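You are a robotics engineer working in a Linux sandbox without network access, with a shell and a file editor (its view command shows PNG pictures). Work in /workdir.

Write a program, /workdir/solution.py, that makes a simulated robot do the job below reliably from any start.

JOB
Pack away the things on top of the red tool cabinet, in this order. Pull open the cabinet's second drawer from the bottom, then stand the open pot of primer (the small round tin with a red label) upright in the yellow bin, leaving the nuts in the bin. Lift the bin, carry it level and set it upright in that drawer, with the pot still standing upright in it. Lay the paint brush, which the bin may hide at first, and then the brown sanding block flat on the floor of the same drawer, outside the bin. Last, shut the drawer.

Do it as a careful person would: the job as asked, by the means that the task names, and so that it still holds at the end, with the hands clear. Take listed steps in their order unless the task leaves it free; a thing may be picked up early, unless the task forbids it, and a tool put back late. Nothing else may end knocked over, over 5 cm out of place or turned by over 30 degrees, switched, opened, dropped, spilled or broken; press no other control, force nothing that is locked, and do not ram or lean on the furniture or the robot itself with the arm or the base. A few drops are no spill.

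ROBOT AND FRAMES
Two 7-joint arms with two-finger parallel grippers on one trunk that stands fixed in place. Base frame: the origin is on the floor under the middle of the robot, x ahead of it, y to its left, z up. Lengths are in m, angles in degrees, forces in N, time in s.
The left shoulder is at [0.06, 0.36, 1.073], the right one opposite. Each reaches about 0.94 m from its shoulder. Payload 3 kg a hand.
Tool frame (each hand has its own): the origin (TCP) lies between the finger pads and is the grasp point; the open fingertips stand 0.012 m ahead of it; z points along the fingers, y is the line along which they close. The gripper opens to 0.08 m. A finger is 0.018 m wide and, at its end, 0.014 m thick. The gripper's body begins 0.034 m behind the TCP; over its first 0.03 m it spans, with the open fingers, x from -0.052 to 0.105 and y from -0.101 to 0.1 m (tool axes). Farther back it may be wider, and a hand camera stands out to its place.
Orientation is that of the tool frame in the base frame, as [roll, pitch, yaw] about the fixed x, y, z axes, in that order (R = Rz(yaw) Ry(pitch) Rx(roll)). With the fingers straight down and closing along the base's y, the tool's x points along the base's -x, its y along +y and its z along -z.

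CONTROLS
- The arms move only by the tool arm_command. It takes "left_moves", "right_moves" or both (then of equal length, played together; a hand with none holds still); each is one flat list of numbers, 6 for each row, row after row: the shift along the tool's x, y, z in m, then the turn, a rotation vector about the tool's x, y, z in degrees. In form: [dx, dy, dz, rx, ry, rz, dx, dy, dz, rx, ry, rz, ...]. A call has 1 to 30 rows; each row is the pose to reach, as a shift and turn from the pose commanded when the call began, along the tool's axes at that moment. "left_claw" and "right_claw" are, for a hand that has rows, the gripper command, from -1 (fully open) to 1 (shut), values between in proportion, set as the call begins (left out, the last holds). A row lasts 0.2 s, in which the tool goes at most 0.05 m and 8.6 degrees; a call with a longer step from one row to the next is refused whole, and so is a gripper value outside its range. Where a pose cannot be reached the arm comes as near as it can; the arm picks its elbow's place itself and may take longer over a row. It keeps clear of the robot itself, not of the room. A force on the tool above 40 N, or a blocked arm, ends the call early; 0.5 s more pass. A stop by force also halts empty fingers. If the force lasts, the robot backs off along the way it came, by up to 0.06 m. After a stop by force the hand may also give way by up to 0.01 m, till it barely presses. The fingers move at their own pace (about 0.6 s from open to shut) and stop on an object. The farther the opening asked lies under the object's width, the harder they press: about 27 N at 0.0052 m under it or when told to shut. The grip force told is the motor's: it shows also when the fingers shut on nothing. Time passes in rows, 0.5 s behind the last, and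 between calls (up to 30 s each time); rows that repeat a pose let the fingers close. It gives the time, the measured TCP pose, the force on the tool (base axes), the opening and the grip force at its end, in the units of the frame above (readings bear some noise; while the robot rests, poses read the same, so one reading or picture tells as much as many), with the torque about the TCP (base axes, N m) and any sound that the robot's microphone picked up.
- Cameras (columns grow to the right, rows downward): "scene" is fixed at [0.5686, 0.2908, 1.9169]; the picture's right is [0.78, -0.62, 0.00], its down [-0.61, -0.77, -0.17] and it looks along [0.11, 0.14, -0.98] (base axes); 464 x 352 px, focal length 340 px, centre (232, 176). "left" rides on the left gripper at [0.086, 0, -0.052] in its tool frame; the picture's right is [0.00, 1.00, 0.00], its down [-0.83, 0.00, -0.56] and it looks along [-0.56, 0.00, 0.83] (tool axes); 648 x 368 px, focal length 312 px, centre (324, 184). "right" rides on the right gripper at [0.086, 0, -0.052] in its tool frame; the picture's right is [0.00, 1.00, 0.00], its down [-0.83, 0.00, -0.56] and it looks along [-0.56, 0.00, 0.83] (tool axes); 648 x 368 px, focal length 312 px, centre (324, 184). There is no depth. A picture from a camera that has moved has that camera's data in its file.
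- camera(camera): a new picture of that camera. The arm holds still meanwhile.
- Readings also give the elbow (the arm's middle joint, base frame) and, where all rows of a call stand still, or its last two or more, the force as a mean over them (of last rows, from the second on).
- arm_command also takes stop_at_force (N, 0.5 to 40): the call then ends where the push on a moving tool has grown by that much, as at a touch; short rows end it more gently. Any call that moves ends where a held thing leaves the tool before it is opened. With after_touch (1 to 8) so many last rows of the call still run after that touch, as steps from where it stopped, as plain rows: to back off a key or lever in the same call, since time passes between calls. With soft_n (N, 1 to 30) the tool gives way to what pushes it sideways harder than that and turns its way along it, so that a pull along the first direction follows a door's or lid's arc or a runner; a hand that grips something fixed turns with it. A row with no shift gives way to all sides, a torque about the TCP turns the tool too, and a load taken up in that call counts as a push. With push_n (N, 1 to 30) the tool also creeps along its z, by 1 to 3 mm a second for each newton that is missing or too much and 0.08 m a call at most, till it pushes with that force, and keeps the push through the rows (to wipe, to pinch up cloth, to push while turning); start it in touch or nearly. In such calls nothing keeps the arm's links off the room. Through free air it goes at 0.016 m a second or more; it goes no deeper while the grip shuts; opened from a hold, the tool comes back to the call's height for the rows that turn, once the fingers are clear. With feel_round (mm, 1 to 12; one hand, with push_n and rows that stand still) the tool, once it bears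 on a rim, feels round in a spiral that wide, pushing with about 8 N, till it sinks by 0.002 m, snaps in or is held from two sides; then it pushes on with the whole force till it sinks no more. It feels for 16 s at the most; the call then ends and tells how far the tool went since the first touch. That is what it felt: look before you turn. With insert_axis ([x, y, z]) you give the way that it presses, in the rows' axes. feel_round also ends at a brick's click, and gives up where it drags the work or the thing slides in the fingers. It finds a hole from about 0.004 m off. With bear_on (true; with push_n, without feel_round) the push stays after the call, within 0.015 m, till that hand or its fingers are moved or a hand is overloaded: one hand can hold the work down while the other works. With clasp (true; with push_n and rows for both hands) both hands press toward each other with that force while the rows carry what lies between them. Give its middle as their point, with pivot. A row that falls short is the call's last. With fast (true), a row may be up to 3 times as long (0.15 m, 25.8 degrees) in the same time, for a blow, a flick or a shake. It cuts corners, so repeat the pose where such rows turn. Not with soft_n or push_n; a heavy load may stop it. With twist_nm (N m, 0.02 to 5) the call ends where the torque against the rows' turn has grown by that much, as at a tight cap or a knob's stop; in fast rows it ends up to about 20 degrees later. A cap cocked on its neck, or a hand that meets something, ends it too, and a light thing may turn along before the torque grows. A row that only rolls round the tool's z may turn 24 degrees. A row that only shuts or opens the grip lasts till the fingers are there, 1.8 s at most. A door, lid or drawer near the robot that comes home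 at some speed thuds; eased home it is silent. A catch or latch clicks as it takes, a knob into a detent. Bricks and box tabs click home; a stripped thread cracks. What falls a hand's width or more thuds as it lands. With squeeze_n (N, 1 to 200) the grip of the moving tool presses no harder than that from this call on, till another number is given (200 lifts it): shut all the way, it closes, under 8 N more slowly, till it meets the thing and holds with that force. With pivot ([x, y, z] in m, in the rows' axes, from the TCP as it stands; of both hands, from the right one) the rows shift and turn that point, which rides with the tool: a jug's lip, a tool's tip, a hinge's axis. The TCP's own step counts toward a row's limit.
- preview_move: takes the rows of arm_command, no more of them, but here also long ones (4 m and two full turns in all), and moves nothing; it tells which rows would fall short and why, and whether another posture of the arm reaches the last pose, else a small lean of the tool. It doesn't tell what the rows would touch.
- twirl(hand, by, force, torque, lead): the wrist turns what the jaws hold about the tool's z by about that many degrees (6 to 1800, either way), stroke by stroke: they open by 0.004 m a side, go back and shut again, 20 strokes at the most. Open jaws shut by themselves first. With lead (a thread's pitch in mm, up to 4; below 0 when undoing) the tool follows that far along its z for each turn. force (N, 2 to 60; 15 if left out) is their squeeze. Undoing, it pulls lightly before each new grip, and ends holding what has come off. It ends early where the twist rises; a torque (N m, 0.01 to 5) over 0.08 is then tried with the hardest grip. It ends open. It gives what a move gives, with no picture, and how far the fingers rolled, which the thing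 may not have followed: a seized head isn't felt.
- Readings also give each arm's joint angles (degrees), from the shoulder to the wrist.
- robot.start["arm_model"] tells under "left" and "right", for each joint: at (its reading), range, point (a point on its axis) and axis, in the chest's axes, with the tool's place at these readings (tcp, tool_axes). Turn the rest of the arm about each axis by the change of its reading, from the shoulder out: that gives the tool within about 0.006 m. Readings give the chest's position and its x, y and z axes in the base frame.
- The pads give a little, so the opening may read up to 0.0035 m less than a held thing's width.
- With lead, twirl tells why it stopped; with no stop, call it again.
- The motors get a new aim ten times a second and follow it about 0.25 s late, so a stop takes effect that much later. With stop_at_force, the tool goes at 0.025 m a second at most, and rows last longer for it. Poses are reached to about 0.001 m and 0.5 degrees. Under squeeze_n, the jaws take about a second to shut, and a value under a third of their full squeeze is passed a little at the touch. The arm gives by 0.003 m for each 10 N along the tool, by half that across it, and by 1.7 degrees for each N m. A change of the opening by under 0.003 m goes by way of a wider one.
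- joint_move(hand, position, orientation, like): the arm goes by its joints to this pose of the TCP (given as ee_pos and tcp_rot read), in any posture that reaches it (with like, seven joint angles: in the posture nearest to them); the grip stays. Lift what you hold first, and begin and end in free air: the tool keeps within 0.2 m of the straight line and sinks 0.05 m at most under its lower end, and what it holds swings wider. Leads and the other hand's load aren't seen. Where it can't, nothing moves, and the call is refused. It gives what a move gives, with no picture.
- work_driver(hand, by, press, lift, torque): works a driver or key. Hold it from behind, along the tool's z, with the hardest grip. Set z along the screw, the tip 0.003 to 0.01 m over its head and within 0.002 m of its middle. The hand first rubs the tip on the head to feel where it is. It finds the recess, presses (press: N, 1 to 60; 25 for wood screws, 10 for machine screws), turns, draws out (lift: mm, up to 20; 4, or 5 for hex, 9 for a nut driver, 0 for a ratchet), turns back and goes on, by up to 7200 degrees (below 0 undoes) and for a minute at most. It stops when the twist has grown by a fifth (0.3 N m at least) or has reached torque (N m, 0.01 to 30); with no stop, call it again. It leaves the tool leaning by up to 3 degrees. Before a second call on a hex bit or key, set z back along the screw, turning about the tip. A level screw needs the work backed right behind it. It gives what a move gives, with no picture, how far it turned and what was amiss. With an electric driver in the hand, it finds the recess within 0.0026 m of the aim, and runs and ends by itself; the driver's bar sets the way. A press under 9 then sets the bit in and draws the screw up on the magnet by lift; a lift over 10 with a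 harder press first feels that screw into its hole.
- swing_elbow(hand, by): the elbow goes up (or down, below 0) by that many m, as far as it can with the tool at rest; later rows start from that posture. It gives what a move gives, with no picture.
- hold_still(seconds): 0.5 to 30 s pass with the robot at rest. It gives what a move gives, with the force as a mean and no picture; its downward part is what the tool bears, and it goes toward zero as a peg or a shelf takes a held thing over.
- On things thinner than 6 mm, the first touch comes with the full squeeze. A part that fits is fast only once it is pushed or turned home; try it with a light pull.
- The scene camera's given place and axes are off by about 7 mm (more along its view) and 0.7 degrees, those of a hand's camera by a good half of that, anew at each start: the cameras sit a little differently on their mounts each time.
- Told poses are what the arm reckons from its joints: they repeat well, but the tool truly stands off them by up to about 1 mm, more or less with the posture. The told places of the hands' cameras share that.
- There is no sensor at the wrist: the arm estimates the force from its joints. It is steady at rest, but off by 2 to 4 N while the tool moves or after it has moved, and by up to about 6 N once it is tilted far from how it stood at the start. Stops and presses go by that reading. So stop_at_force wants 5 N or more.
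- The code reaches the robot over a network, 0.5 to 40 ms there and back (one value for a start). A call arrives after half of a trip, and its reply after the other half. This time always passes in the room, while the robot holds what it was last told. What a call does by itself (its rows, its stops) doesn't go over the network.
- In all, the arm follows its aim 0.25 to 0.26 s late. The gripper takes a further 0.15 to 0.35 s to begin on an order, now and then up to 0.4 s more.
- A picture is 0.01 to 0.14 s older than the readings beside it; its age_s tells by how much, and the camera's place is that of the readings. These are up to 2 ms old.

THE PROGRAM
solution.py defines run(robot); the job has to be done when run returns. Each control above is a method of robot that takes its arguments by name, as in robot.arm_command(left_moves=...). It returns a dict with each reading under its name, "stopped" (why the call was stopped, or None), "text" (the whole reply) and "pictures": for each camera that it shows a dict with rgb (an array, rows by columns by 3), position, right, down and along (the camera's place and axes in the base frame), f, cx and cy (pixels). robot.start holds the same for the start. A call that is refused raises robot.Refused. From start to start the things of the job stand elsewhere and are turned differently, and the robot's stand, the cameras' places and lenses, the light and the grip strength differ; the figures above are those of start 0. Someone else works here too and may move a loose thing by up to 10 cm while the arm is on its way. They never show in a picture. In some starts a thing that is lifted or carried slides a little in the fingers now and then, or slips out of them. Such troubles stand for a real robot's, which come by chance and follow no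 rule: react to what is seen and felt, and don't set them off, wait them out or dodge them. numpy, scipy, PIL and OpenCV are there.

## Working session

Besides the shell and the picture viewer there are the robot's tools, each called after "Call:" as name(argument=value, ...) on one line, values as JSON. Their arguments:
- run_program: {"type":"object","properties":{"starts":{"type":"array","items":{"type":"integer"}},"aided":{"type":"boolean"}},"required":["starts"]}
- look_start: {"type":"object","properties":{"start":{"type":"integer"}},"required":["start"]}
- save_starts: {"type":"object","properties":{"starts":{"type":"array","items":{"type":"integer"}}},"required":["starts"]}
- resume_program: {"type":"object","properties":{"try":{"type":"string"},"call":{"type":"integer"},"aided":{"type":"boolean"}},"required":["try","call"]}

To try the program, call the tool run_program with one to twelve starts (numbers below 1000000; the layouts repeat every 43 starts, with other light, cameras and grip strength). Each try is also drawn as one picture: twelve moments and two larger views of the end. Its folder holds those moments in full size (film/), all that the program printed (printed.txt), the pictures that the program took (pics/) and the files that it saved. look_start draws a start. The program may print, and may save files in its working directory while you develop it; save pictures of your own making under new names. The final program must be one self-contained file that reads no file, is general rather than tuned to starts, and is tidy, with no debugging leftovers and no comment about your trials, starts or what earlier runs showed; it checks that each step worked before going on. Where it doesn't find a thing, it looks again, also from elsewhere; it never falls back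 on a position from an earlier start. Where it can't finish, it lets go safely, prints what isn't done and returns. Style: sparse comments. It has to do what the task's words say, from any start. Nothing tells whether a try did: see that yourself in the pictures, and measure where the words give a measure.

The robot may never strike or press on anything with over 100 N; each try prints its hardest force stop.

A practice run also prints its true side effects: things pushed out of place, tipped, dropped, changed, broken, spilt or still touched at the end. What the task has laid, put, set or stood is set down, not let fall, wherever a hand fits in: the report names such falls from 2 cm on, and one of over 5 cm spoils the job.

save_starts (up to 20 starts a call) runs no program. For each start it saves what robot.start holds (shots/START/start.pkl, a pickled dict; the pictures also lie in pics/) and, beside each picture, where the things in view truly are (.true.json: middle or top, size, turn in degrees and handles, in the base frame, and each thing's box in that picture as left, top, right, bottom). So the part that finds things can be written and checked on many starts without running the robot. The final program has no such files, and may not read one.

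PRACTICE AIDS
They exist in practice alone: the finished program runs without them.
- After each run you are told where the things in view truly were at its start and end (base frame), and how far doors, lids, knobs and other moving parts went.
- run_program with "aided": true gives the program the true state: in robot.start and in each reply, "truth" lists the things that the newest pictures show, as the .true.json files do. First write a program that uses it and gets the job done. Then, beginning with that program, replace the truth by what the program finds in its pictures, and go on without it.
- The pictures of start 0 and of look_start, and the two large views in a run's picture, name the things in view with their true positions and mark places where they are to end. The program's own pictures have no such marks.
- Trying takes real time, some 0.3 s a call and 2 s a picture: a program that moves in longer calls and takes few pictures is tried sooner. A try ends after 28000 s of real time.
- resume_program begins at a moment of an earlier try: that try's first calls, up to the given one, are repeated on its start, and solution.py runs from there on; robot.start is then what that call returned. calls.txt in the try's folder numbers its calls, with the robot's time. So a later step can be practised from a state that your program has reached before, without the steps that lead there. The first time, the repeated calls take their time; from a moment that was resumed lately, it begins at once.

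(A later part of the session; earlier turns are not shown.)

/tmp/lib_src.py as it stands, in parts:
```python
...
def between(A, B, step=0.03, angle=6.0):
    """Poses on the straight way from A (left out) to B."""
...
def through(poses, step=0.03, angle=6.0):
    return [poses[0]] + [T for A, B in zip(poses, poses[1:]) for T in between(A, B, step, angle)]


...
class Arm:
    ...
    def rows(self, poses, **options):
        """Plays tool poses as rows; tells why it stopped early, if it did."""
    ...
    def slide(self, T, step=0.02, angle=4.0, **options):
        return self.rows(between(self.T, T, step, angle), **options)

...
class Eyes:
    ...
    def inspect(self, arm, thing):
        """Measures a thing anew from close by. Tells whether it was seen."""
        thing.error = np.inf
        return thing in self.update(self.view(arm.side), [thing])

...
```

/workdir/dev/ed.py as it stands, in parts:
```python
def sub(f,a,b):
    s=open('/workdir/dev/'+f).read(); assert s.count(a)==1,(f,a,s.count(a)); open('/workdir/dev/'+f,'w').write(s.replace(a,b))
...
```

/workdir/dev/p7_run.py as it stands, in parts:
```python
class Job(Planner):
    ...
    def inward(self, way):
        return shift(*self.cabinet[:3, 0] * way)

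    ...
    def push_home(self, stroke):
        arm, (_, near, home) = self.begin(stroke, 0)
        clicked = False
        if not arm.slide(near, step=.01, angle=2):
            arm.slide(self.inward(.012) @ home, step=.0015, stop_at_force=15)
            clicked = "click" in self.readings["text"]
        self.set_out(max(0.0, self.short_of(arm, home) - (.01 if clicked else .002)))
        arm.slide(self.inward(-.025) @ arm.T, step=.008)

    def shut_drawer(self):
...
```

```bash
cd /workdir && cat dev/p0_head.py dev/p3_arm.py dev/p4_things.py
```

```text
"""Packs the things on the red tool cabinet into its second drawer from the bottom."""
import contextlib
import itertools
from collections import namedtuple

import cv2
import numpy as np
from scipy.optimize import least_squares
from scipy.spatial.transform import Rotation

UP = np.array([0.0, 0.0, 1.0])
SIDES = ("left", "right")


# ---------------------------------------------------------------- geometry

def unit(v):
    v = np.asarray(v, float)
    return v / np.linalg.norm(v, axis=-1, keepdims=True)


def pose(p=(0, 0, 0), R=None):
    T = np.eye(4)
    T[:3, 3] = p
    if R is not None:
        T[:3, :3] = R
    return T


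def shift(x=0.0, y=0.0, z=0.0):
    return pose((x, y, z))


def turn(axis, degrees):
    i, j = {"x": (1, 2), "y": (2, 0), "z": (0, 1)}[axis]
    c, s = np.cos(np.radians(degrees)), np.sin(np.radians(degrees))
    T = np.eye(4)
    T[i, i], T[i, j], T[j, i], T[j, j] = c, -s, s, c
    return T


def flat(x, y, z, yaw):
    return shift(x, y, z) @ turn("z", yaw)


def inv(T):
    return pose(-T[:3, :3].T @ T[:3, 3], T[:3, :3].T)


def apply(T, points):
    return np.asarray(points, float) @ T[:3, :3].T + T[:3, 3]


def yaw_of(T):
    return np.degrees(np.arctan2(T[1, 0], T[0, 0]))


def wrap(degrees):
    return (degrees + 180.0) % 360.0 - 180.0


def gap(A, B):
    """Distance and angle between two poses."""
    cos = (np.trace(A[:3, :3].T @ B[:3, :3]) - 1) / 2
    return np.linalg.norm(A[:3, 3] - B[:3, 3]), np.degrees(np.arccos(np.clip(cos, -1, 1)))


def between(A, B, step=0.03, angle=6.0):
    """Poses on the straight way from A (left out) to B."""
    d, a = gap(A, B)
    n = int(max(1, np.ceil(d / step), np.ceil(a / angle)))
    w = Rotation.from_matrix(A[:3, :3].T @ B[:3, :3]).as_rotvec()
    return [pose(A[:3, 3] + (B[:3, 3] - A[:3, 3]) * k / n,
                 A[:3, :3] @ Rotation.from_rotvec(w * k / n).as_matrix()) for k in range(1, n + 1)]


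def through(poses, step=0.03, angle=6.0):
    return [poses[0]] + [T for A, B in zip(poses, poses[1:]) for T in between(A, B, step, angle)]


def eased(poses):
    """Rows along some poses that gather and lose speed gently."""
    way = through(poses, .005, .9)
    t = np.linspace(0, 1, 2 + len(way) // 5)[1:]
    return [way[round(k)] for k in (len(way) - 1) * t * t * (3 - 2 * t)]


def bends(path, i):
    """Whether a path turns a corner at one of its poses."""
    if not 0 < i < len(path) - 1:
        return False
    before, after = (path[i] - path[i - 1])[:3, 3], (path[i + 1] - path[i])[:3, 3]
    return before @ after < .75 * np.linalg.norm(before) * np.linalg.norm(after)


def level_way(keys, step=0.03, angle=7.0):
    """Upright poses through keys (x, y, z, yaw); a turn may exceed half a circle."""
    poses = [flat(*keys[0])]
    for a, b in zip(np.array(keys), np.array(keys[1:])):
        n = int(np.ceil(max(np.linalg.norm(b[:3] - a[:3]) / step, abs(b[3] - a[3]) / angle) - 1e-6))
        poses += [flat(*key) for key in np.linspace(a, b, n + 1)[1:]]
    return poses


def balls(radius, low, high, counts):
    """A grid of balls (x, y, z, r) between two corners."""
    axes = [np.linspace(a, b, n) for a, b, n in zip(low, high, counts)]
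    return np.array([(*p, radius) for p in itertools.product(*axes)])


def moved(T, body):
    return np.column_stack([apply(T, body[:, :3]), body[:, 3]])


def pointing(x, y, z, yaw, tilt):
    """Fingers down, closing across `yaw`; a positive tilt raises the hand camera."""
    return flat(x, y, z, yaw) @ turn("y", 180 + tilt)


def camera_pose(picture):
    return pose(picture["position"], np.transpose([picture[k] for k in ("right", "down", "along")]))


# ---------------------------------------------------------------- driving the robot

REFUSED = "the move was refused"


class Trouble(Exception):
    """A step did not work out."""


class Blocked(Trouble):
    """An arm did not get where it was to go."""


class Arm:
    """One arm of the real robot. `readings` is shared and always holds the newest reply."""

    def __init__(self, robot, side, readings):
        self.robot, self.side, self.readings = robot, side, readings
        self.kin = Kinematics(side, robot.start)
        self.parked = None
        self.mount = inv(self.T) @ camera_pose(robot.start["pictures"][side])

    def read(self, name):
        return np.array(self.readings[f"{self.side}_{name}"], float)

    @property
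    def q(self):
        return self.read("joint angles")

    @property
    def T(self):
        return pose(self.read("ee_pos"), Rotation.from_euler("xyz", self.read("tcp_rot"), degrees=True).as_matrix())

    @property
    def opening(self):
        return float(self.read("grip_width"))

    def holds(self):
        """Whether something keeps the shut fingers apart."""
        return self.opening > .0008

    def riding(self):
        return np.vstack([HAND_BALLS, finger_balls(self.opening)])

    def body(self, q=None):
        centres, radii, _ = self.kin.body(self.q if q is None else q, self.riding())
        return np.column_stack([centres[0], radii])

    def call(self, control, **arguments):
        reply = getattr(self.robot, control)(**arguments)
        self.readings.update(reply)
        DBG(self, control, arguments, reply)  #D
        return reply["stopped"]

    def rows(self, poses, **options):
        """Plays tool poses as rows; tells why it stopped early, if it did."""
        for i in range(0, len(poses), 30):
            back, rows = inv(self.T), []
            for T in poses[i:i + 30]:
                D = back @ T
                rows += [*D[:3, 3], *Rotation.from_matrix(D[:3, :3]).as_rotvec(degrees=True)]
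            stopped = self.call("arm_command", **{self.side + "_moves": [float(v) for v in rows]}, **options)
            if stopped:
                return stopped
        return None

    def slide(self, T, step=0.02, angle=4.0, **options):
        return self.rows(between(self.T, T, step, angle), **options)

    def grip(self, opening, **options):
        claw = float(np.clip(1 - opening / 0.04, -1, 1))
        self.call("arm_command", **{self.side + "_moves": [0.0] * 24, self.side + "_claw": claw}, **options)

    def step(self, q, depth=0):
        """Moves to a posture near by, in halves if need be; tells why it stopped early, if it did."""
        T = self.kin.tool(q)
        try:
            return self.call("joint_move", hand=self.side, position=T[:3, 3].tolist(), like=q.tolist(),
                             orientation=Rotation.from_matrix(T[:3, :3]).as_euler("xyz", degrees=True).tolist())
        except self.robot.Refused:
            DBG(self, "refused", q, "")  #D
            if depth == 2:
                return REFUSED
            return self.step((self.q + q) / 2, depth + 1) or self.step(q, depth + 1)

    def travel(self, way):
        """Runs along a way in joint space, in pieces short enough for the robot to keep to it."""
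        for a, b in zip(way, way[1:]):
            tips = self.kin.frames(np.linspace(a, b, 9))[:, 7, :3, 3]
            length = np.linalg.norm(np.diff(tips, axis=0), axis=1).sum()
            n = int(np.ceil(max(length / 0.16, np.abs(b - a).max() / 40) - .01))
            for q in np.linspace(a, b, n + 1)[1:]:
                stopped = self.step(q)
                if stopped:
                    self.kin.barred = np.vstack([self.kin.barred, q])
                    raise Blocked(f"the {self.side} arm did not get on ({stopped})")

    def carry(self, space, path, trail, **options):
        """Carries a load along a path in smooth rows, steering the elbow back to the trail where it would stray.

        Tells whether it got to the end in the fingers."""
        i = 0
        while i < len(path):
            q, j = self.q[None], i
            while j < min(len(path), i + 10) and (j == i or not bends(path, j - 1)):
                q, arrived = self.kin.settle(q, path[j])
                spare, planned = space.room([q[0], trail[j]])
                if not arrived[0] or np.abs(q - trail[j]).max() > 14 or spare < min(planned - .005, .015):
                    break
                j += 1
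            if j > i:
                stopped = self.rows(eased([self.T] + path[i:j]), **options)
            else:
                stopped = self.step(self.kin.settle(trail[i][None], path[i])[0][0])
                if stopped == REFUSED:
                    stopped = self.slide(path[i], **options)
            if stopped or not self.holds():
                return False
            i = max(j, i + 1)
        return True


# ---------------------------------------------------------------- the cabinet and the things
# The cabinet's frame lies on the floor under the middle of the handles: x into the cabinet, y to the left.

MAT, RIM, HANDLE, DRAWER_FLOOR = 0.96, 0.97, 0.545, 0.366
DRAWER_FRONT, WALL, WALL_TOP, NUTS = 0.044, 0.2985, 0.502, 0.013


def furniture(C, out):
    """Boxes round the cabinet with its drawer `out`. The first two are those that things stand on."""
    D = C @ shift(x=-out)
    return [block(C, (.028, -.342, .05), (.49, .342, MAT)),
            block(D, (.03, -.3, .33), (.45, .3, DRAWER_FLOOR)),
            block(C, (.028, -.342, .9), (.042, .342, RIM)), block(C, (.477, -.342, .9), (.49, .342, RIM)),
            block(C, (.028, -.342, .9), (.49, -.328, RIM)), block(C, (.028, .328, .9), (.49, .342, RIM)),
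            block(C, (-.005, -.29, .625), (.03, .29, .936)), block(C, (-.005, -.29, .05), (.03, .29, .33)),
            block(D, (-.005, -.29, .533), (.03, .29, .558)), block(D, (.028, -.315, .34), (.046, .315, .561)),
            block(D, (.03, -.306, .34), (.45, -.291, .507)), block(D, (.03, .291, .34), (.45, .306, .507)),
            block(C, (.08, -.41, .86), (.44, -.34, .95)),
            block(C, (-.225, -2, 0), (.52, -.5, .9)), block(C, (-.12, -1.2, .8), (.45, -.64, 1.6)),
            block(C, (.02, .54, 0), (.6, 1.5, 2.2)), block(C, (.62, -2, 0), (.8, 2, 2.5))]


Grasp = namedtuple("Grasp", "T opening width price")
RED, TAN, YELLOW, PALE, DARK, CABINET, UNSURE = range(7)


def corners(*spans):
    return np.array(list(itertools.product(*spans)), float)


def ring(radius, z, count=24):
    angles = np.linspace(0, 2 * np.pi, count, endpoint=False)
    return np.column_stack([radius * np.cos(angles), radius * np.sin(angles), np.full(count, z)])


def tip_depth(tilt):
    """How far the fingertips reach below the grasp point."""
    return .012 * np.cos(np.radians(tilt)) + .009 * abs(np.sin(np.radians(tilt)))


def deepest(at, most, boxes):
    """The greatest depth, up to `most`, at which the hand of a grasp `at(depth)` keeps off some boxes."""
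    depths = np.arange(most, .005, -.001)
    free = clearance([at(d) for d in depths], np.vstack([HAND_BALLS, HAND_EDGES]), boxes) > .004
    return depths[np.argmax(free)] if free.any() else depths[-1]


class Thing:
    """A loose thing. Its frame lies under its middle, x along its length.

    Each of its `looks` has convex parts, and how much each colour inside their outline speaks for it."""
    name, half, height, weight = "", (0, 0), 0.0, 0.0
    press_points, looks, period, least_fit = (), (), 360, .7

    def __init__(self):
        self.pose, self.error, self.fell, self.detours = None, np.inf, False, 0

    def hold(self, grasp, firmness):
        """The tool's pose on the thing while that is carried level in a grip of so many times its weight."""
        return grasp.T

    def outline(self):
        return [part for parts, _ in self.looks for part in parts]

    def boxes(self, grow=0.0):
        x, y = self.half
        return [block(self.pose, (-x, -y, 0), (x, y, self.height), grow)]

    def balls(self):
        x, y = self.half
        counts = np.ceil(np.array([2 * x, 2 * y, self.height]) / .03).astype(int) + 1
        return balls(.007, (.006 - x, .006 - y, .007), (x - .006, y - .006, self.height - .007), counts=counts)


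class Pot(Thing):
    name, half, height, weight, period = "pot", (.052, .052), .074, 3.5, 0
    looks = (([ring(.046, .074)], (1, 0, -.6, .6, -.3)),
             ([np.vstack([ring(.051, 0), ring(.051, .074)])], (1.5, 0, 0, 0, 0)))

    def boxes(self, grow=0.0):
        return [block(self.pose, (0, 0, 0), (0, 0, self.height), .052 + grow)]

    def balls(self):
        return np.insert(np.vstack([ring(.04, z, 15) for z in (.012, .037, .062)]), 3, .012, 1)

    def grasps(self):
        grasps, tin = [], [block(pose(), (0, 0, 0), (0, 0, self.height), .052)]
        for side, tilt in itertools.product((-1, 1), (-45, -38, -28, 0, 8, 15, 22, 30, 38, 45)):
            def at(depth):
                return pointing(0, side * .0495, self.height - depth, 0, tilt)

            deep = deepest(at, .031 - tip_depth(tilt), tin)
            grasps += [Grasp(turn("z", yaw) @ at(depth), .034, .003, abs(tilt - 10) / 80 + 50 * (.019 - depth))
                       for depth in np.arange(deep, .0075, -.008) for yaw in range(0, 360, 20)]
        return grasps


class Bin(Thing):
    """Its low end points along x."""
    name, half, height, weight, least_fit = "bin", (.1175, .075), .125, 4.9, .55
    looks = (([np.vstack([corners(x, y, [h]) * (.113 + h / 28, .0715 + h / 42, 1) for h in (0, z)])
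               for x, y, z in (((-1, 1), (-1, 1), .07), ((-1, 1), (-1, -.95), .125), ((-1, 1), (.95, 1), .125),
                               ((-1, -.94), (-1, 1), .125))], (-.25, -.25, 1, -.5, -1)),)

    def boxes(self, grow=0.0):
        if grow:
            return super().boxes(grow)
        return [block(self.pose, (-.1175, -.075, 0), (.1175, -.068, .125)),
                block(self.pose, (-.1175, .068, 0), (.1175, .075, .125)),
                block(self.pose, (-.1175, -.075, 0), (-.1, .075, .125)),
                block(self.pose, (.108, -.075, 0), (.1175, .075, .072))]

    def hold(self, grasp, firmness):
        """Held by a wall it sags, and more so in a weak grip; the hand rolls against that."""
        sag = np.interp(firmness, (2.8, 3.4, 4.0), (16, 12.5, 3.5)) * np.sign(grasp.T[1, 3])
        return pose(grasp.T[:3, 3], (turn("x", -sag) @ grasp.T)[:3, :3])

    def grasps(self):
        grasps, solid = [], [block(pose(), (-.1175, -.075, 0), (.1175, .075, self.height))]
        for side, yaw, tilt in itertools.product((-1, 1), (0, 180), (-10, 0, 10, 20, 28)):
            def at(depth):
                return pointing(0, side * .0695, self.height - depth, yaw, tilt)

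            depth = deepest(at, .035 - tip_depth(tilt), solid)
            grasps.append(Grasp(at(depth), .03, .003, abs(tilt) / 40 + 50 * (.023 - depth)))
        return grasps


class Brush(Thing):
    """Its bristles point along x."""
    name, half, height, weight = "brush", (.11, .026), .017, 0.5
    press_points = ((.035, 0, .016), (-.07, 0, .017))
    looks = (([np.vstack([corners([x], (-y, y), (.005, .012)) for x, y in part]) for part in (
        ((-.111, .005), (-.102, .013), (-.086, .0165), (-.04, .0105)), ((-.04, .0105), (-.025, .0115)),
        ((-.025, .0115), (-.0065, .02), (.0165, .0245)))], (1, 0, 0, 0, -1)),
             ([corners((.018, .054), (-.025, .025), (.002, .015))], (-1, 0, 0, .7, -.1)))

    def grasps(self):
        return [Grasp(pointing(x, 0, .001 + tip_depth(tilt), yaw, tilt), opening, width, price + abs(tilt) / 80)
                for x, opening, width, price in ((.035, .08, .05, 0), (-.075, .065, .03, .25))
                for yaw in (0, 180) for tilt in (-12, 0, 12, 24, 36)]


class Block(Thing):
    name, half, height, weight, period = "sanding block", (.055, .031), .03, 0.5, 180
    looks = (([corners((-.0545, .0545), (-.0305, .0305), (.003, .028))], (-.5, 1, 0, -.3, -1)),)
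    press_points = ((0, 0, .03),)

    def grasps(self):
        return [Grasp(pointing(0, 0, tip + tip_depth(tilt), yaw, tilt), .08, .061, 20 * tip + abs(tilt) / 80)
                for tip in (.003, .014) for yaw in (0, 180) for tilt in (-12, 0, 12, 24, 36)]
```

```bash
cd /workdir && mkdir -p dev/old/v8 && cp dev/p*.py dev/old/v8/ && python - <<'E'
import sys; sys.path.insert(0,'dev')
from ed import sub
import inspect, ed
print(inspect.getsource(ed))
E
ls; ls runs 2>/dev/null | tail -3; cat dev/mk.sh; cat dev/ev.sh
```

```text
def sub(f,a,b):
    s=open('/workdir/dev/'+f).read(); assert s.count(a)==1,(f,a,s.count(a)); open('/workdir/dev/'+f,'w').write(s.replace(a,b))
def cut(f,a,b,new):
    s=open('/workdir/dev/'+f).read(); assert s.count(a)==1,(f,a,s.count(a)); i=s.index(a); j=s.index(b,i) if b else len(s); open('/workdir/dev/'+f,'w').write(s[:i]+new+s[j:])

__pycache__
dev
pics
runs
shots
solution.py
start0
036_start150
036_start167
036_start188
cd /workdir/dev
P="p0_head.py p1_kin.py p2_plan.py p3_arm.py p4_things.py p5_view.py p5_eyes.py p6_job.py p7_run.py"
if [ "$1" = final ]; then cat $P | grep -v '  #D$' > ../solution.py; else cat $P dbg.py > ../solution.py; fi
python -m py_compile ../solution.py && wc -l ../solution.py
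# usage: ev.sh RUNPREFIX : notable events per try
for d in /workdir/runs/$1_start*; do echo "== $d $(cut -c1-110 $d/printed.txt | tail -1) clock $(tail -1 $d/calls.txt | cut -d' ' -f2)"; grep -vE "^SEE.* pot. [^|]* (1[5-9]|2[0-2])mm 0d WRONG" $d/log.txt | grep -E "passed its limit|dq ([3-9][0-9]|1[0-9][0-9])\.|WRONG|LOST|SEARCH|FAILED|REPLAN|REFUSED|left the tool|DRAG|^PLAN|blocked|short|^HELD.* w 0.0 |^HELD.*tilt ([7-9]|[1-9][0-9])" | sed -E 's/ T\[[^]]*\]//; s/ q\[[^]]*\]//; s/^PLAN ([a-z ]*) (left|right) cost ([0-9.]*) .*place \[ *([-0-9.]*) +([-0-9.]*) +([-0-9.]*) *\].*/P \1 \2 \3 \4 \5 \6/' | cut -c1-${2:-170} | awk '/^(P |DRAG)/{printf "%s; ",$0; n=1; next} {if(n)print ""; n=0; print} END{if(n)print ""}'; done
```

```bash
cd /workdir && cat dev/p5_eyes.py
```

```text
# ---------------------------------------------------------------- finding things

Area = namedtuple("Area", "T half ground", defaults=[DARK])
Sighting = namedtuple("Sighting", "pose fit shown clear")


def rim_marks(count=40):
    """Points along the middle of the cabinet's rim, and the outward direction at each."""
    t = np.linspace(-.94, .94, count)
    points = [(.2607 + s * .2255, .335 * k, RIM) for s in (-1, 1) for k in t]
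    points += [(.26 + .225 * k, s * .335, RIM) for s in (-1, 1) for k in t]
    return np.array(points), np.repeat([(-1, 0, 0), (1, 0, 0), (0, -1, 0), (0, 1, 0)], count, 0)


def guess_cabinet(view):
    """The cabinet's pose, by sliding the rim over a map of the picture at the rim's height."""
    cell, (points, outward) = .006, rim_marks()
    xs, ys = np.arange(-.2, 1.7, cell), np.arange(-1.3, 1.3, cell)
    grid = corners(xs, ys, [RIM]).reshape(len(xs), len(ys), 3)
    red = cv2.dilate(pick(np.minimum(view.redness, .5), view.pixels(grid)), np.ones((2, 2)))
    dark = pick(np.float32(view.colours == DARK), view.pixels(grid))
    found = []
    for yaw in np.arange(-90, 90, 1.5):
        score = 0
        for image, width, weight in ((red, 0, 1), (red, -.02, -1), (dark, -.025, .15)):
            kernel = np.zeros((151, 151), np.float32)
            cells = apply(turn("z", yaw), points - (.26, 0, 0) + width * outward)[:, :2] / cell
            kernel[tuple(cells.round().astype(int).T + 75)] = weight / len(cells)
            score = score + cv2.filter2D(image, -1, kernel, borderType=cv2.BORDER_CONSTANT)
        best = np.unravel_index(score.argmax(), score.shape)
        found.append((score[best], *grid[best][:2], yaw))
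    _, x, y, yaw = max(found)
    if (x, y) @ turn("z", yaw)[:2, 0] < 0:
        yaw += 180
    return flat(x, y, 0, yaw) @ shift(x=-.26)


def fit_rim(view, C, camera_doubt, cabinet_doubt, pivot=np.eye(4)):
    """Moves camera and cabinet, each as far as it is in doubt (m, degrees), till the rim fits the picture.

    Gives the camera's change, the cabinet's pose and the share of each of the four sides that was seen."""
    told, (points, outward) = view.T, rim_marks()
    doubts = np.concatenate([np.repeat(camera_doubt, 3), np.repeat(cabinet_doubt, (2, 1))])
    noise = np.linalg.norm(apply(C, (.26, 0, RIM)) - view.eye) / view.f
    band = np.repeat([-.5, 1, -.5], 20) / 20

    def place(x):
        change = pivot @ nudge(x[:6]) @ inv(pivot)
        view.place(told @ change)
        return change, C @ flat(.26 + x[6], x[7], 0, x[8]) @ shift(x=-.26)

    def misses(x):
        back = inv(place(x)[1])
        return ((apply(back, view.lift(pixels, RIM)) - points) * outward).sum(1)

    x = np.zeros(9)
    for reach in (.06, .03, .02):
        offsets = np.arange(-reach, reach, .0005)[:, None]
        cabinet = place(x)[1]
        across = view.pixels(apply(cabinet, points[:, None] + offsets * outward[:, None]))
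        ridge = cv2.filter2D(pick(view.redness, across), -1, band[None])[:, 30:-30]
        pixels = across[np.arange(len(points)), ridge.argmax(1) + 30]
        seen = (ridge.max(1) > .12) & (pick(np.ones_like(view.light), across)[:, 26:-26].min(1) > (reach < .03) - .01)
        for scale in (6, 1):
            x = least_squares(lambda x: np.concatenate([np.arcsinh(misses(x)[seen] / noise / scale), x / doubts]),
                              x, x_scale=doubts).x
    seen &= np.abs(misses(x)) < 2 * noise
    return *place(x), seen.reshape(4, -1).mean(1)


def drawer_out(view, C):
    """How far the drawer stands out, by its bright handle, red front and dark inside; None if they don't show."""
    outs = np.arange(.06, .39, .001)
    marks = corners(-outs, np.linspace(-.27, .27, 28), [.559]).reshape(len(outs), -1, 3)

    def share(colour, x):
        return pick(np.float32(view.colours == colour), view.pixels(apply(C, marks + (x, 0, 0))))

    shown = view.shows(apply(C, marks)) & view.shows(apply(C, marks + (.065, 0, 0)))
    match = share(PALE, .012) * share(RED, .037) * share(DARK, .065)
    match *= (2 + share(PALE, .025) - share(PALE, .033)) / 3
    match = np.convolve((match * shown).sum(1) / np.maximum(shown.sum(1), 8), np.hanning(7) / 3, "same")
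    return outs[match.argmax()] if match.max() > .35 else None


def polish_pot(view, T, window):
    """Moves a pot so that its bright rim lies on the one in the picture. Gives how clear that is, and the pose."""
    blue, known = np.log(view.rgb[..., 2] + 15), np.float32(window)
    distance = np.linalg.norm(T[:3, 3] - view.eye)
    width = max(.0025, 1.8 * distance / view.f)
    rings = [ring(.0505 + d, Pot.height, 60) + T[:3, 3] for d in (0, width, -width)]

    def ridge(offsets):
        rim, outer, inner = (view.pixels(points + offsets[..., None, :]) for points in rings)
        steps = [np.clip(pick(blue, rim) - pick(blue, other), -.15, .3) for other in (outer, inner)]
        return ((steps[0] + .6 * steps[1]) * (pick(known, outer) > .99)).mean(-1)

    offsets = np.arange(-.033, .034, .0015)
    offsets = corners(offsets, offsets, (-.003, 0, .003) if distance < .4 else [0])
    offset = offsets[np.argmax(ridge(offsets) - 2 * np.linalg.norm(offsets, axis=1))]
    clear, offset = climb(ridge, offset, (.001, .001, .001 * (distance < .4)), 2)
    return clear, shift(*offset[:2]) @ T


def first_guesses(view, thing, area, evidence):
    """Poses that put the thing on the largest patches of its colour."""
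    middle = np.vstack(thing.looks[0][0]).mean(0)
    level = area.T[2, 3] + middle[2]
    density = view.f / max(.1, (level - view.eye[2]) / min(view.T[2, 2], -.5))
    width = max(2, int(.4 * thing.half[1] * density))
    thick = cv2.morphologyEx(np.uint8(evidence > .5), cv2.MORPH_OPEN, np.ones((width, width)))
    _, _, stats, centres = cv2.connectedComponentsWithStats(thick)
    for i in np.argsort(-stats[1:, 4])[:4] + 1:
        if stats[i, 4] > .1 * np.prod(thing.half) * density ** 2:
            p = view.lift(centres[i], level)
            yield [(*(p - apply(turn("z", yaw), middle))[:2], yaw) for yaw in range(0, thing.period or 1, 15)]


def evidence_for(view, thing, area):
    """The pixels that can show the thing in an area, and for each of its looks what each pixel says."""
    window, colours = view.window(area, thing.height), view.colours
    if isinstance(thing, Pot):
        glare = (colours == PALE) | (colours == DARK) & (area.ground != DARK)
        colours = np.where(glare, np.where(view.window(area, .002), PALE, UNSURE), colours)
    return window, [np.float32([*weights, min(weights[RED], 0), 0])[colours] * window for _, weights in thing.looks]


def sight(view, thing, area, guess=None):
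    """The best match of a thing that stands in an area. One that is turned like the guess is preferred."""
    window, evidence = evidence_for(view, thing, area)
    back, limit = inv(area.T), np.add(area.half, .015 - thing.half[1])

    def at(x):
        return flat(*apply(area.T, (*np.clip(apply(back, (*x[:2], 0))[:2], -limit, limit), 0)), x[2])

    def score(x):
        T = at(x)
        total = sum(view.total(image, parts, T) for image, (parts, _) in zip(evidence, thing.looks))
        if guess is not None and abs(wrap(x[2] - yaw_of(guess))) < 45:
            total *= 1 + .04 * np.sum((T[:3, 3] - view.eye) ** 2)
        return total - 1e3 * np.hypot(*T[:2, 3] - x[:2])

    steps = np.array([.016, .016, 8 if thing.period else 0])
    matches = [climb(score, x, steps, 3) for turned in first_guesses(view, thing, area, evidence[0])
               for x in sorted(turned, key=score)[-4:]]
    matches = [climb(score, x, steps / 6, 3) for _, x in sorted(matches, key=lambda m: m[0])[-2:]]
    guesses = [] if guess is None else [(*guess[:2, 3], yaw_of(guess))]
    matches += [climb(score, x, steps / 3, 4) for x in guesses]
    if matches and isinstance(thing, Bin):
        matches.append(climb(score, max(matches, key=lambda m: m[0])[1] + (0, 0, 180), steps / 2, 5))
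    best, x = max(matches, key=lambda m: m[0], default=(0, None))
    if best <= 0:
        return Sighting(None, 0, 0, 0)
    clear, T = 1, at(x)
    if isinstance(thing, Pot):
        clear, T = max((polish_pot(view, at(x), window) for x in [x] + guesses), key=lambda m: m[0])
    parts, whole = thing.looks[0][0], view.stencil(thing.outline(), T)
    halo = 2 * int(.012 * view.f / np.linalg.norm(T[:3, 3] - view.eye)) + 3
    inside = view.stencil(parts, T)
    around = cv2.dilate(whole, np.ones((halo, halo))) - cv2.dilate(whole, np.ones((3, 3)))
    good, bad, stray = ((evidence[0] * mask).clip(0).sum() for mask in (inside, -1.0 * inside, around))
    return Sighting(T, good / (good + bad + stray + 1), good / view.area_of(parts, T), clear)


def plausible(thing, sighting, expected):
    """Whether a match is the thing. More is asked of one that lies where the thing was not expected."""
    least = (thing.least_fit, .18, .085) if expected else (thing.least_fit + .14, .4, .12)
    return np.greater(sighting[1:], least).all()


def absent(view, thing, area):
    """Whether the picture plainly shows that a thing is not where it was."""
    parts = thing.looks[0][0]
    against = np.float32(evidence_for(view, thing, area)[1][0] < 0)
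    return view.total(against, parts, thing.pose) > .5 * view.area_of(parts, thing.pose)


class Eyes:
    """Keeps what a job knows of the room in step with the pictures."""

    def __init__(self, job):
        self.job = job
        self.corrections = {"scene": np.eye(4)}
        for arm in job.arms:
            self.corrections[arm.side] = hand_correction(self.picture(arm.side), arm.T, arm.opening)

    def picture(self, camera):
        return SHOT(self, camera)  #D
        return self.job.robot.camera(camera=camera)["pictures"][camera]

    def view(self, camera):
        view = View(self.picture(camera), self.corrections[camera])
        for arm in self.job.arms:
            body = moved(arm.T, finger_balls(arm.opening)) if arm.side == camera else arm.body()
            view.hide(body=body + (0, 0, 0, .003 if arm.side == camera else .012))
        return view

    def find_cabinet(self):
        """A first, rough place of the cabinet from the scene camera. Tells whether it was found."""
        view = self.view("scene")
        _, self.job.cabinet, sides = fit_rim(view, guess_cabinet(view), (.007, .7), (.05, 5))
        CAB(self, "find", sides)  #D
        return np.sort(sides)[1] > .15

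    def measure_cabinet(self, arm):
        """Its exact place from a hand camera above it. Tells whether enough of its rim was seen."""
        view = self.view(arm.side)
        change, C, sides = fit_rim(view, self.job.cabinet, (.0007, .3), (.03, 3), pose(inv(arm.mount)[:3, 3]))
        if min(sides[:2].max(), sides[2:].max()) < .4 or gap(C, self.job.cabinet)[0] > .05:
            CAB(self, "measure FAILED", sides)  #D
            return False
        self.job.cabinet = C
        CAB(self, "measure", sides)  #D
        self.corrections[arm.side] = self.corrections[arm.side] @ change
        self.update(view, self.job.things)
        return True

    def align_scene(self):
        change, _, sides = fit_rim(self.view("scene"), self.job.cabinet, (.007, .7), (.0005, .05))
        if np.sort(sides)[1] > .15:
            self.corrections["scene"] = self.corrections["scene"] @ change

    def areas(self, thing):
        job = self.job
        areas = {"top": Area(job.cabinet @ shift(.26, 0, MAT), (.216, .326))}
        if job.out > .15:
            areas["drawer"] = Area(job.cabinet @ shift((DRAWER_FRONT + .06 - job.out) / 2, 0, DRAWER_FLOOR),
                                   ((job.out + .06 - DRAWER_FRONT) / 2, .285))
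        if thing is job.pot and job.bin.pose is not None:
            areas["bin"] = Area(job.bin.pose @ shift(z=NUTS), (.11, .068), YELLOW)
        return areas

    def discover(self, view, thing):
        """The best plain sighting of a thing wherever it may stand, or None."""
        found = [(name == "bin", sight(view, thing, area)) for name, area in self.areas(thing).items()]
        SIGHT(thing, found)  #D
        found = [(inside, s.fit * s.shown ** .3, s) for inside, s in found if plausible(thing, s, expected=False)]
        return max(found, key=lambda f: f[:2])[2] if found else None

    def recognise(self, view, thing):
        """A sighting of a thing at or near its last place, or None. Forgets that place if it is plainly empty."""
        area = self.areas(thing).get(self.job.place_of(thing))
        if area is None:
            return None
        sighting = sight(view, thing, area, thing.pose)
        SIGHT(thing, [("near", sighting)])  #D
        if sighting.pose is not None:
            way = gap(sighting.pose, thing.pose)[0]
            if way < .14 and plausible(thing, sighting, expected=way < .03):
                return sighting
        if absent(view, thing, area):
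            self.job.put(thing, None)
        return None

    def follow(self, view, thing):
        """Moves a thing to where the view shows it. Tells whether it was seen."""
        sighting = None if thing.pose is None else self.recognise(view, thing)
        if thing.pose is None:
            sighting = self.discover(view, thing)
        if sighting is None:
            return False
        T, before = sighting.pose, thing.pose
        error = .005 * np.linalg.norm(T[:3, 3] - view.eye) / sighting.shown ** 2
        if before is not None:
            spin = wrap((yaw_of(T) - yaw_of(before)) * 360 / thing.period) * thing.period / 360 if thing.period else 0
            T = flat(*T[:3, 3], yaw_of(before) + spin)
            if error > 1.5 * thing.error and gap(T, before)[0] + np.radians(abs(spin)) * thing.half[0] < 2.5 * error:
                return True
        self.job.put(thing, T, error)
        return True

    def update(self, view, things):
        """Follows some things in a view. Gives those that were seen."""
        job, seen = self.job, []
        fixed = furniture(job.cabinet, job.out)
        view.hide(fixed[:1] + fixed[6:12] + STAND)
        rim = view.stencil([corners(*spans, (MAT, RIM)) for spans in (
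            ((.02, .046), (-.35, .35)), ((.475, .5), (-.35, .35)),
            ((.02, .5), (-.35, -.324)), ((.02, .5), (.324, .35)))], job.cabinet)
        view.colours = np.where(rim & (view.colours == RED), CABINET, view.colours)
        for thing in (job.bin, job.pot, job.block, job.brush):
            if thing in things and self.follow(view, thing):
                seen.append(thing)
            if thing is job.bin and thing.pose is not None:
                view.hide(thing.boxes())
            if thing is job.pot and thing.pose is not None:
                view.cover(thing, thing.pose)
        CHECK(self, view, things, seen)  #D
        return seen

    def survey(self, camera="scene"):
        return self.update(self.view(camera), self.job.things)

    def drawer(self):
        """How far the scene camera sees the drawer stand out; None if it doesn't."""
        view, fixed = self.view("scene"), furniture(self.job.cabinet, 0)
        view.hide(fixed[:1] + fixed[6:8] + STAND)
        return drawer_out(view, self.job.cabinet)

    def inspect(self, arm, thing):
        """Measures a thing anew from close by. Tells whether it was seen."""
        thing.error = np.inf
        return thing in self.update(self.view(arm.side), [thing])

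    def look_past(self, camera, held, things):
        view = self.view(camera)
        view.cover(held, held.pose)
        return self.update(view, things)
```

```bash
cd /workdir && python - <<'E'
import sys; sys.path.insert(0,'dev')
from ed import sub
sub('p7_run.py','''        clicked = False
        if not arm.slide(near, step=.01, angle=2):
''','''        way, clicked = between(arm.T, near, .01, 2), False
        if not arm.rows(through([arm.T] + way[:4], .003)[1:] + way[4:]):
''')
sub('p7_run.py','''        arm.slide(self.inward(-.025) @ arm.T, step=.008)
''','''        arm.slide(self.inward(-.04) @ arm.T, step=.008)
''')
E
bash dev/mk.sh; grep -n "passed its limit" -B8 -A12 runs/036_start135/log.txt | cut -c1-260 | head -60; tail -45 runs/036_start135/calls.txt | cut -c1-100
```

```text
2013 ../solution.py
303-  #297 442.3 l joint dq 0.5 p[0.351, 0.332, 1.193] F[1.3, -0.8, -0.9] T[0.06, -0.03, 0.03] w0.0 17.8 q[18, -51, 1, 146, -20, 85, -26] 
304-  #298 443.6 l joint dq 0.5 p[0.462, 0.305, 1.166] F[2.9, 0.1, -0.1] T[-0.18, 0.01, 0.02] w0.0 18.6 q[22, -32, 1, 142, -40, 71, -51] 
305-  #299 445.0 l joint dq 0.2 p[0.548, 0.228, 1.098] F[2.6, 0.2, 1.1] T[-0.16, 0.03, 0.19] w0.0 17.8 q[25, -14, 2, 138, -60, 56, -77] 
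306-  #300 446.5 l joint dq 2.1 p[0.574, 0.127, 0.978] F[2.6, 0.9, 1.3] T[-0.22, 0.02, -0.13] w0.0 18.2 q[27, 5, 4, 133, -80, 42, -102] 
307-  #301 447.8 l joint dq 0.7 p[0.518, 0.046, 0.823] F[1.9, 0.9, 0.7] T[-0.01, 0.09, -0.1] w0.0 18.3 q[32, 24, 4, 129, -101, 27, -128] 
308-  #302 449.2 l joint dq 0.7 p[0.386, 0.028, 0.672] F[1.0, 0.2, -0.2] T[-0.06, 0.04, -0.01] w0.0 18.3 q[37, 43, 3, 125, -121, 12, -152] 
309-  #303 450.6 l joint dq 4.8 p[0.22, 0.09, 0.569] F[1.5, -0.3, -1.0] T[0.19, 0.16, -0.06] w0.0 18.4 q[41, 62, 4, 120, -145, -3, -174] 
310-  #304 451.4 l joint dq 1.9 p[0.207, 0.1, 0.554] F[2.2, -0.5, 0.0] T[0.14, -0.01, 0.22] w0.0 18.1 q[40, 64, 4, 120, -141, -2, -176] 
311:  #305 452.7 l arm_c moves=30 p[0.232, 0.1, 0.554] F[0.8, 0.0, -0.9] T[-0.01, 0.11, 0.12] w0.0 1.2 q[40, 63, 3, 120, -142, 0, -176] STOP row 4: the force on the tool passed its limit at 40 N (the readings are from after the stop)
312-  #306 454.0 l arm_c moves=4 p[0.206, 0.1, 0.554] F[1.5, -0.4, -0.2] T[0.08, 0.1, -0.04] w0.0 0.1 q[40, 63, 6, 123, -142, 3, -175] 
313:  #307 455.0 l joint dq 21.4 p[0.231, 0.086, 0.566] F[0.7, -1.3, -0.4] T[0.23, 0.03, 0.04] w0.0 0.0 q[40, 60, 5, 123, -139, 5, -171] stopped: the force on the tool passed its limit at 40 N (the readings are from after the stop)
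314-BLOCKED
315-  #308 456.2 l joint dq 2.6 p[0.306, 0.027, 0.633] F[0.8, 0.2, -0.6] T[-0.14, -0.02, -0.03] w0.0 0.0 q[37, 49, 7, 124, -134, 7, -165] 
316-  #309 457.5 l joint dq 1.4 p[0.328, 0.03, 0.774] F[0.7, 0.5, -0.1] T[0.03, -0.15, -0.02] w0.0 0.0 q[36, 28, 4, 131, -139, -10, -155] 
317-  #310 458.8 l joint dq 0.7 p[0.463, 0.014, 0.896] F[2.0, 0.4, 1.0] T[-0.07, 0.12, -0.11] w0.0 0.0 q[31, 12, 4, 134, -114, 8, -131] 
318-  #311 460.1 l joint dq 0.4 p[0.548, 0.085, 1.039] F[2.3, 1.2, 1.1] T[-0.25, -0.07, -0.35] w0.0 0.0 q[29, -4, 2, 137, -92, 27, -105] 
319-  #312 461.5 l joint dq 0.5 p[0.546, 0.202, 1.148] F[2.6, 0.2, 1.1] T[-0.14, -0.11, -0.08] w0.0 0.0 q[26, -21, 1, 140, -69, 45, -78] 
320-  #313 462.9 l joint dq 0.2 p[0.47, 0.3, 1.199] F[2.8, 1.0, -0.3] T[-0.02, -0.13, 0.05] w0.0 0.2 q[22, -37, 1, 144, -46, 63, -52] 
321-  #314 464.2 l joint dq 0.6 p[0.358, 0.337, 1.204] F[2.5, 0.8, 0.2] T[-0.11, 0.0, 0.16] w0.0 0.0 q[18, -54, 1, 147, -22, 81, -26] 
322-  #315 465.6 l joint dq 0.5 p[0.236, 0.313, 1.199] F[0.5, 0.5, 0.1] T[-0.05, -0.03, 0.08] w0.0 0.1 q[14, -70, 0, 150, 0, 100, 0] 
323-SEE #316 s pot+ n0.89/0.43/0.17 17mm 0d WRONG | bin+ n0.82/0.60 6mm 0d | brush+ n0.99/0.75 4mm 1d | block+ n0.98/0.82 7mm 0d
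324-  #317 468.1 l arm_c moves=4 claw=1.0 p[0.237, 0.313, 1.199] F[0.5, 0.5, -0.2] T[-0.07, -0.12, 0.13] w0.0 0.0 q[15, -70, 0, 150, 0, 100, 0] 
325-  #318 469.8 l joint dq 0.3 p[0.354, 0.327, 1.221] F[1.0, 0.1, 0.0] T[-0.1, -0.05, 0.11] w0.0 0.1 q[17, -53, 0, 144, -17, 83, -28] 
298 443.6 s joint_move
299 445.0 s joint_move
300 446.5 s joint_move
301 447.8 s joint_move
302 449.2 s joint_move
303 450.6 s joint_move
304 451.4 s joint_move
305 452.7 s arm_command
306 454.0 s arm_command
307 455.0 s joint_move
308 456.2 s joint_move
309 457.5 s joint_move
310 458.8 s joint_move
311 460.1 s joint_move
312 461.5 s joint_move
313 462.9 s joint_move
314 464.2 s joint_move
315 465.6 s joint_move
316 465.6 s camera
317 468.1 s arm_command
318 469.8 s joint_move
319 471.3 s joint_move
320 472.8 s joint_move
321 474.2 s joint_move
322 475.5 s joint_move
323 476.7 s joint_move
324 477.9 s joint_move
325 478.9 s joint_move
326 480.0 s joint_move
327 480.8 s joint_move
328 481.7 s joint_move
329 488.2 s arm_command
330 489.9 s arm_command
331 494.9 s arm_command
332 496.1 s arm_command
333 497.2 s joint_move
334 498.4 s joint_move
335 499.6 s joint_move
336 500.9 s joint_move
337 502.9 s joint_move
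338 504.1 s joint_move
339 505.4 s joint_move
340 507.4 s joint_move
341 508.7 s joint_move
342 508.7 s camera
```

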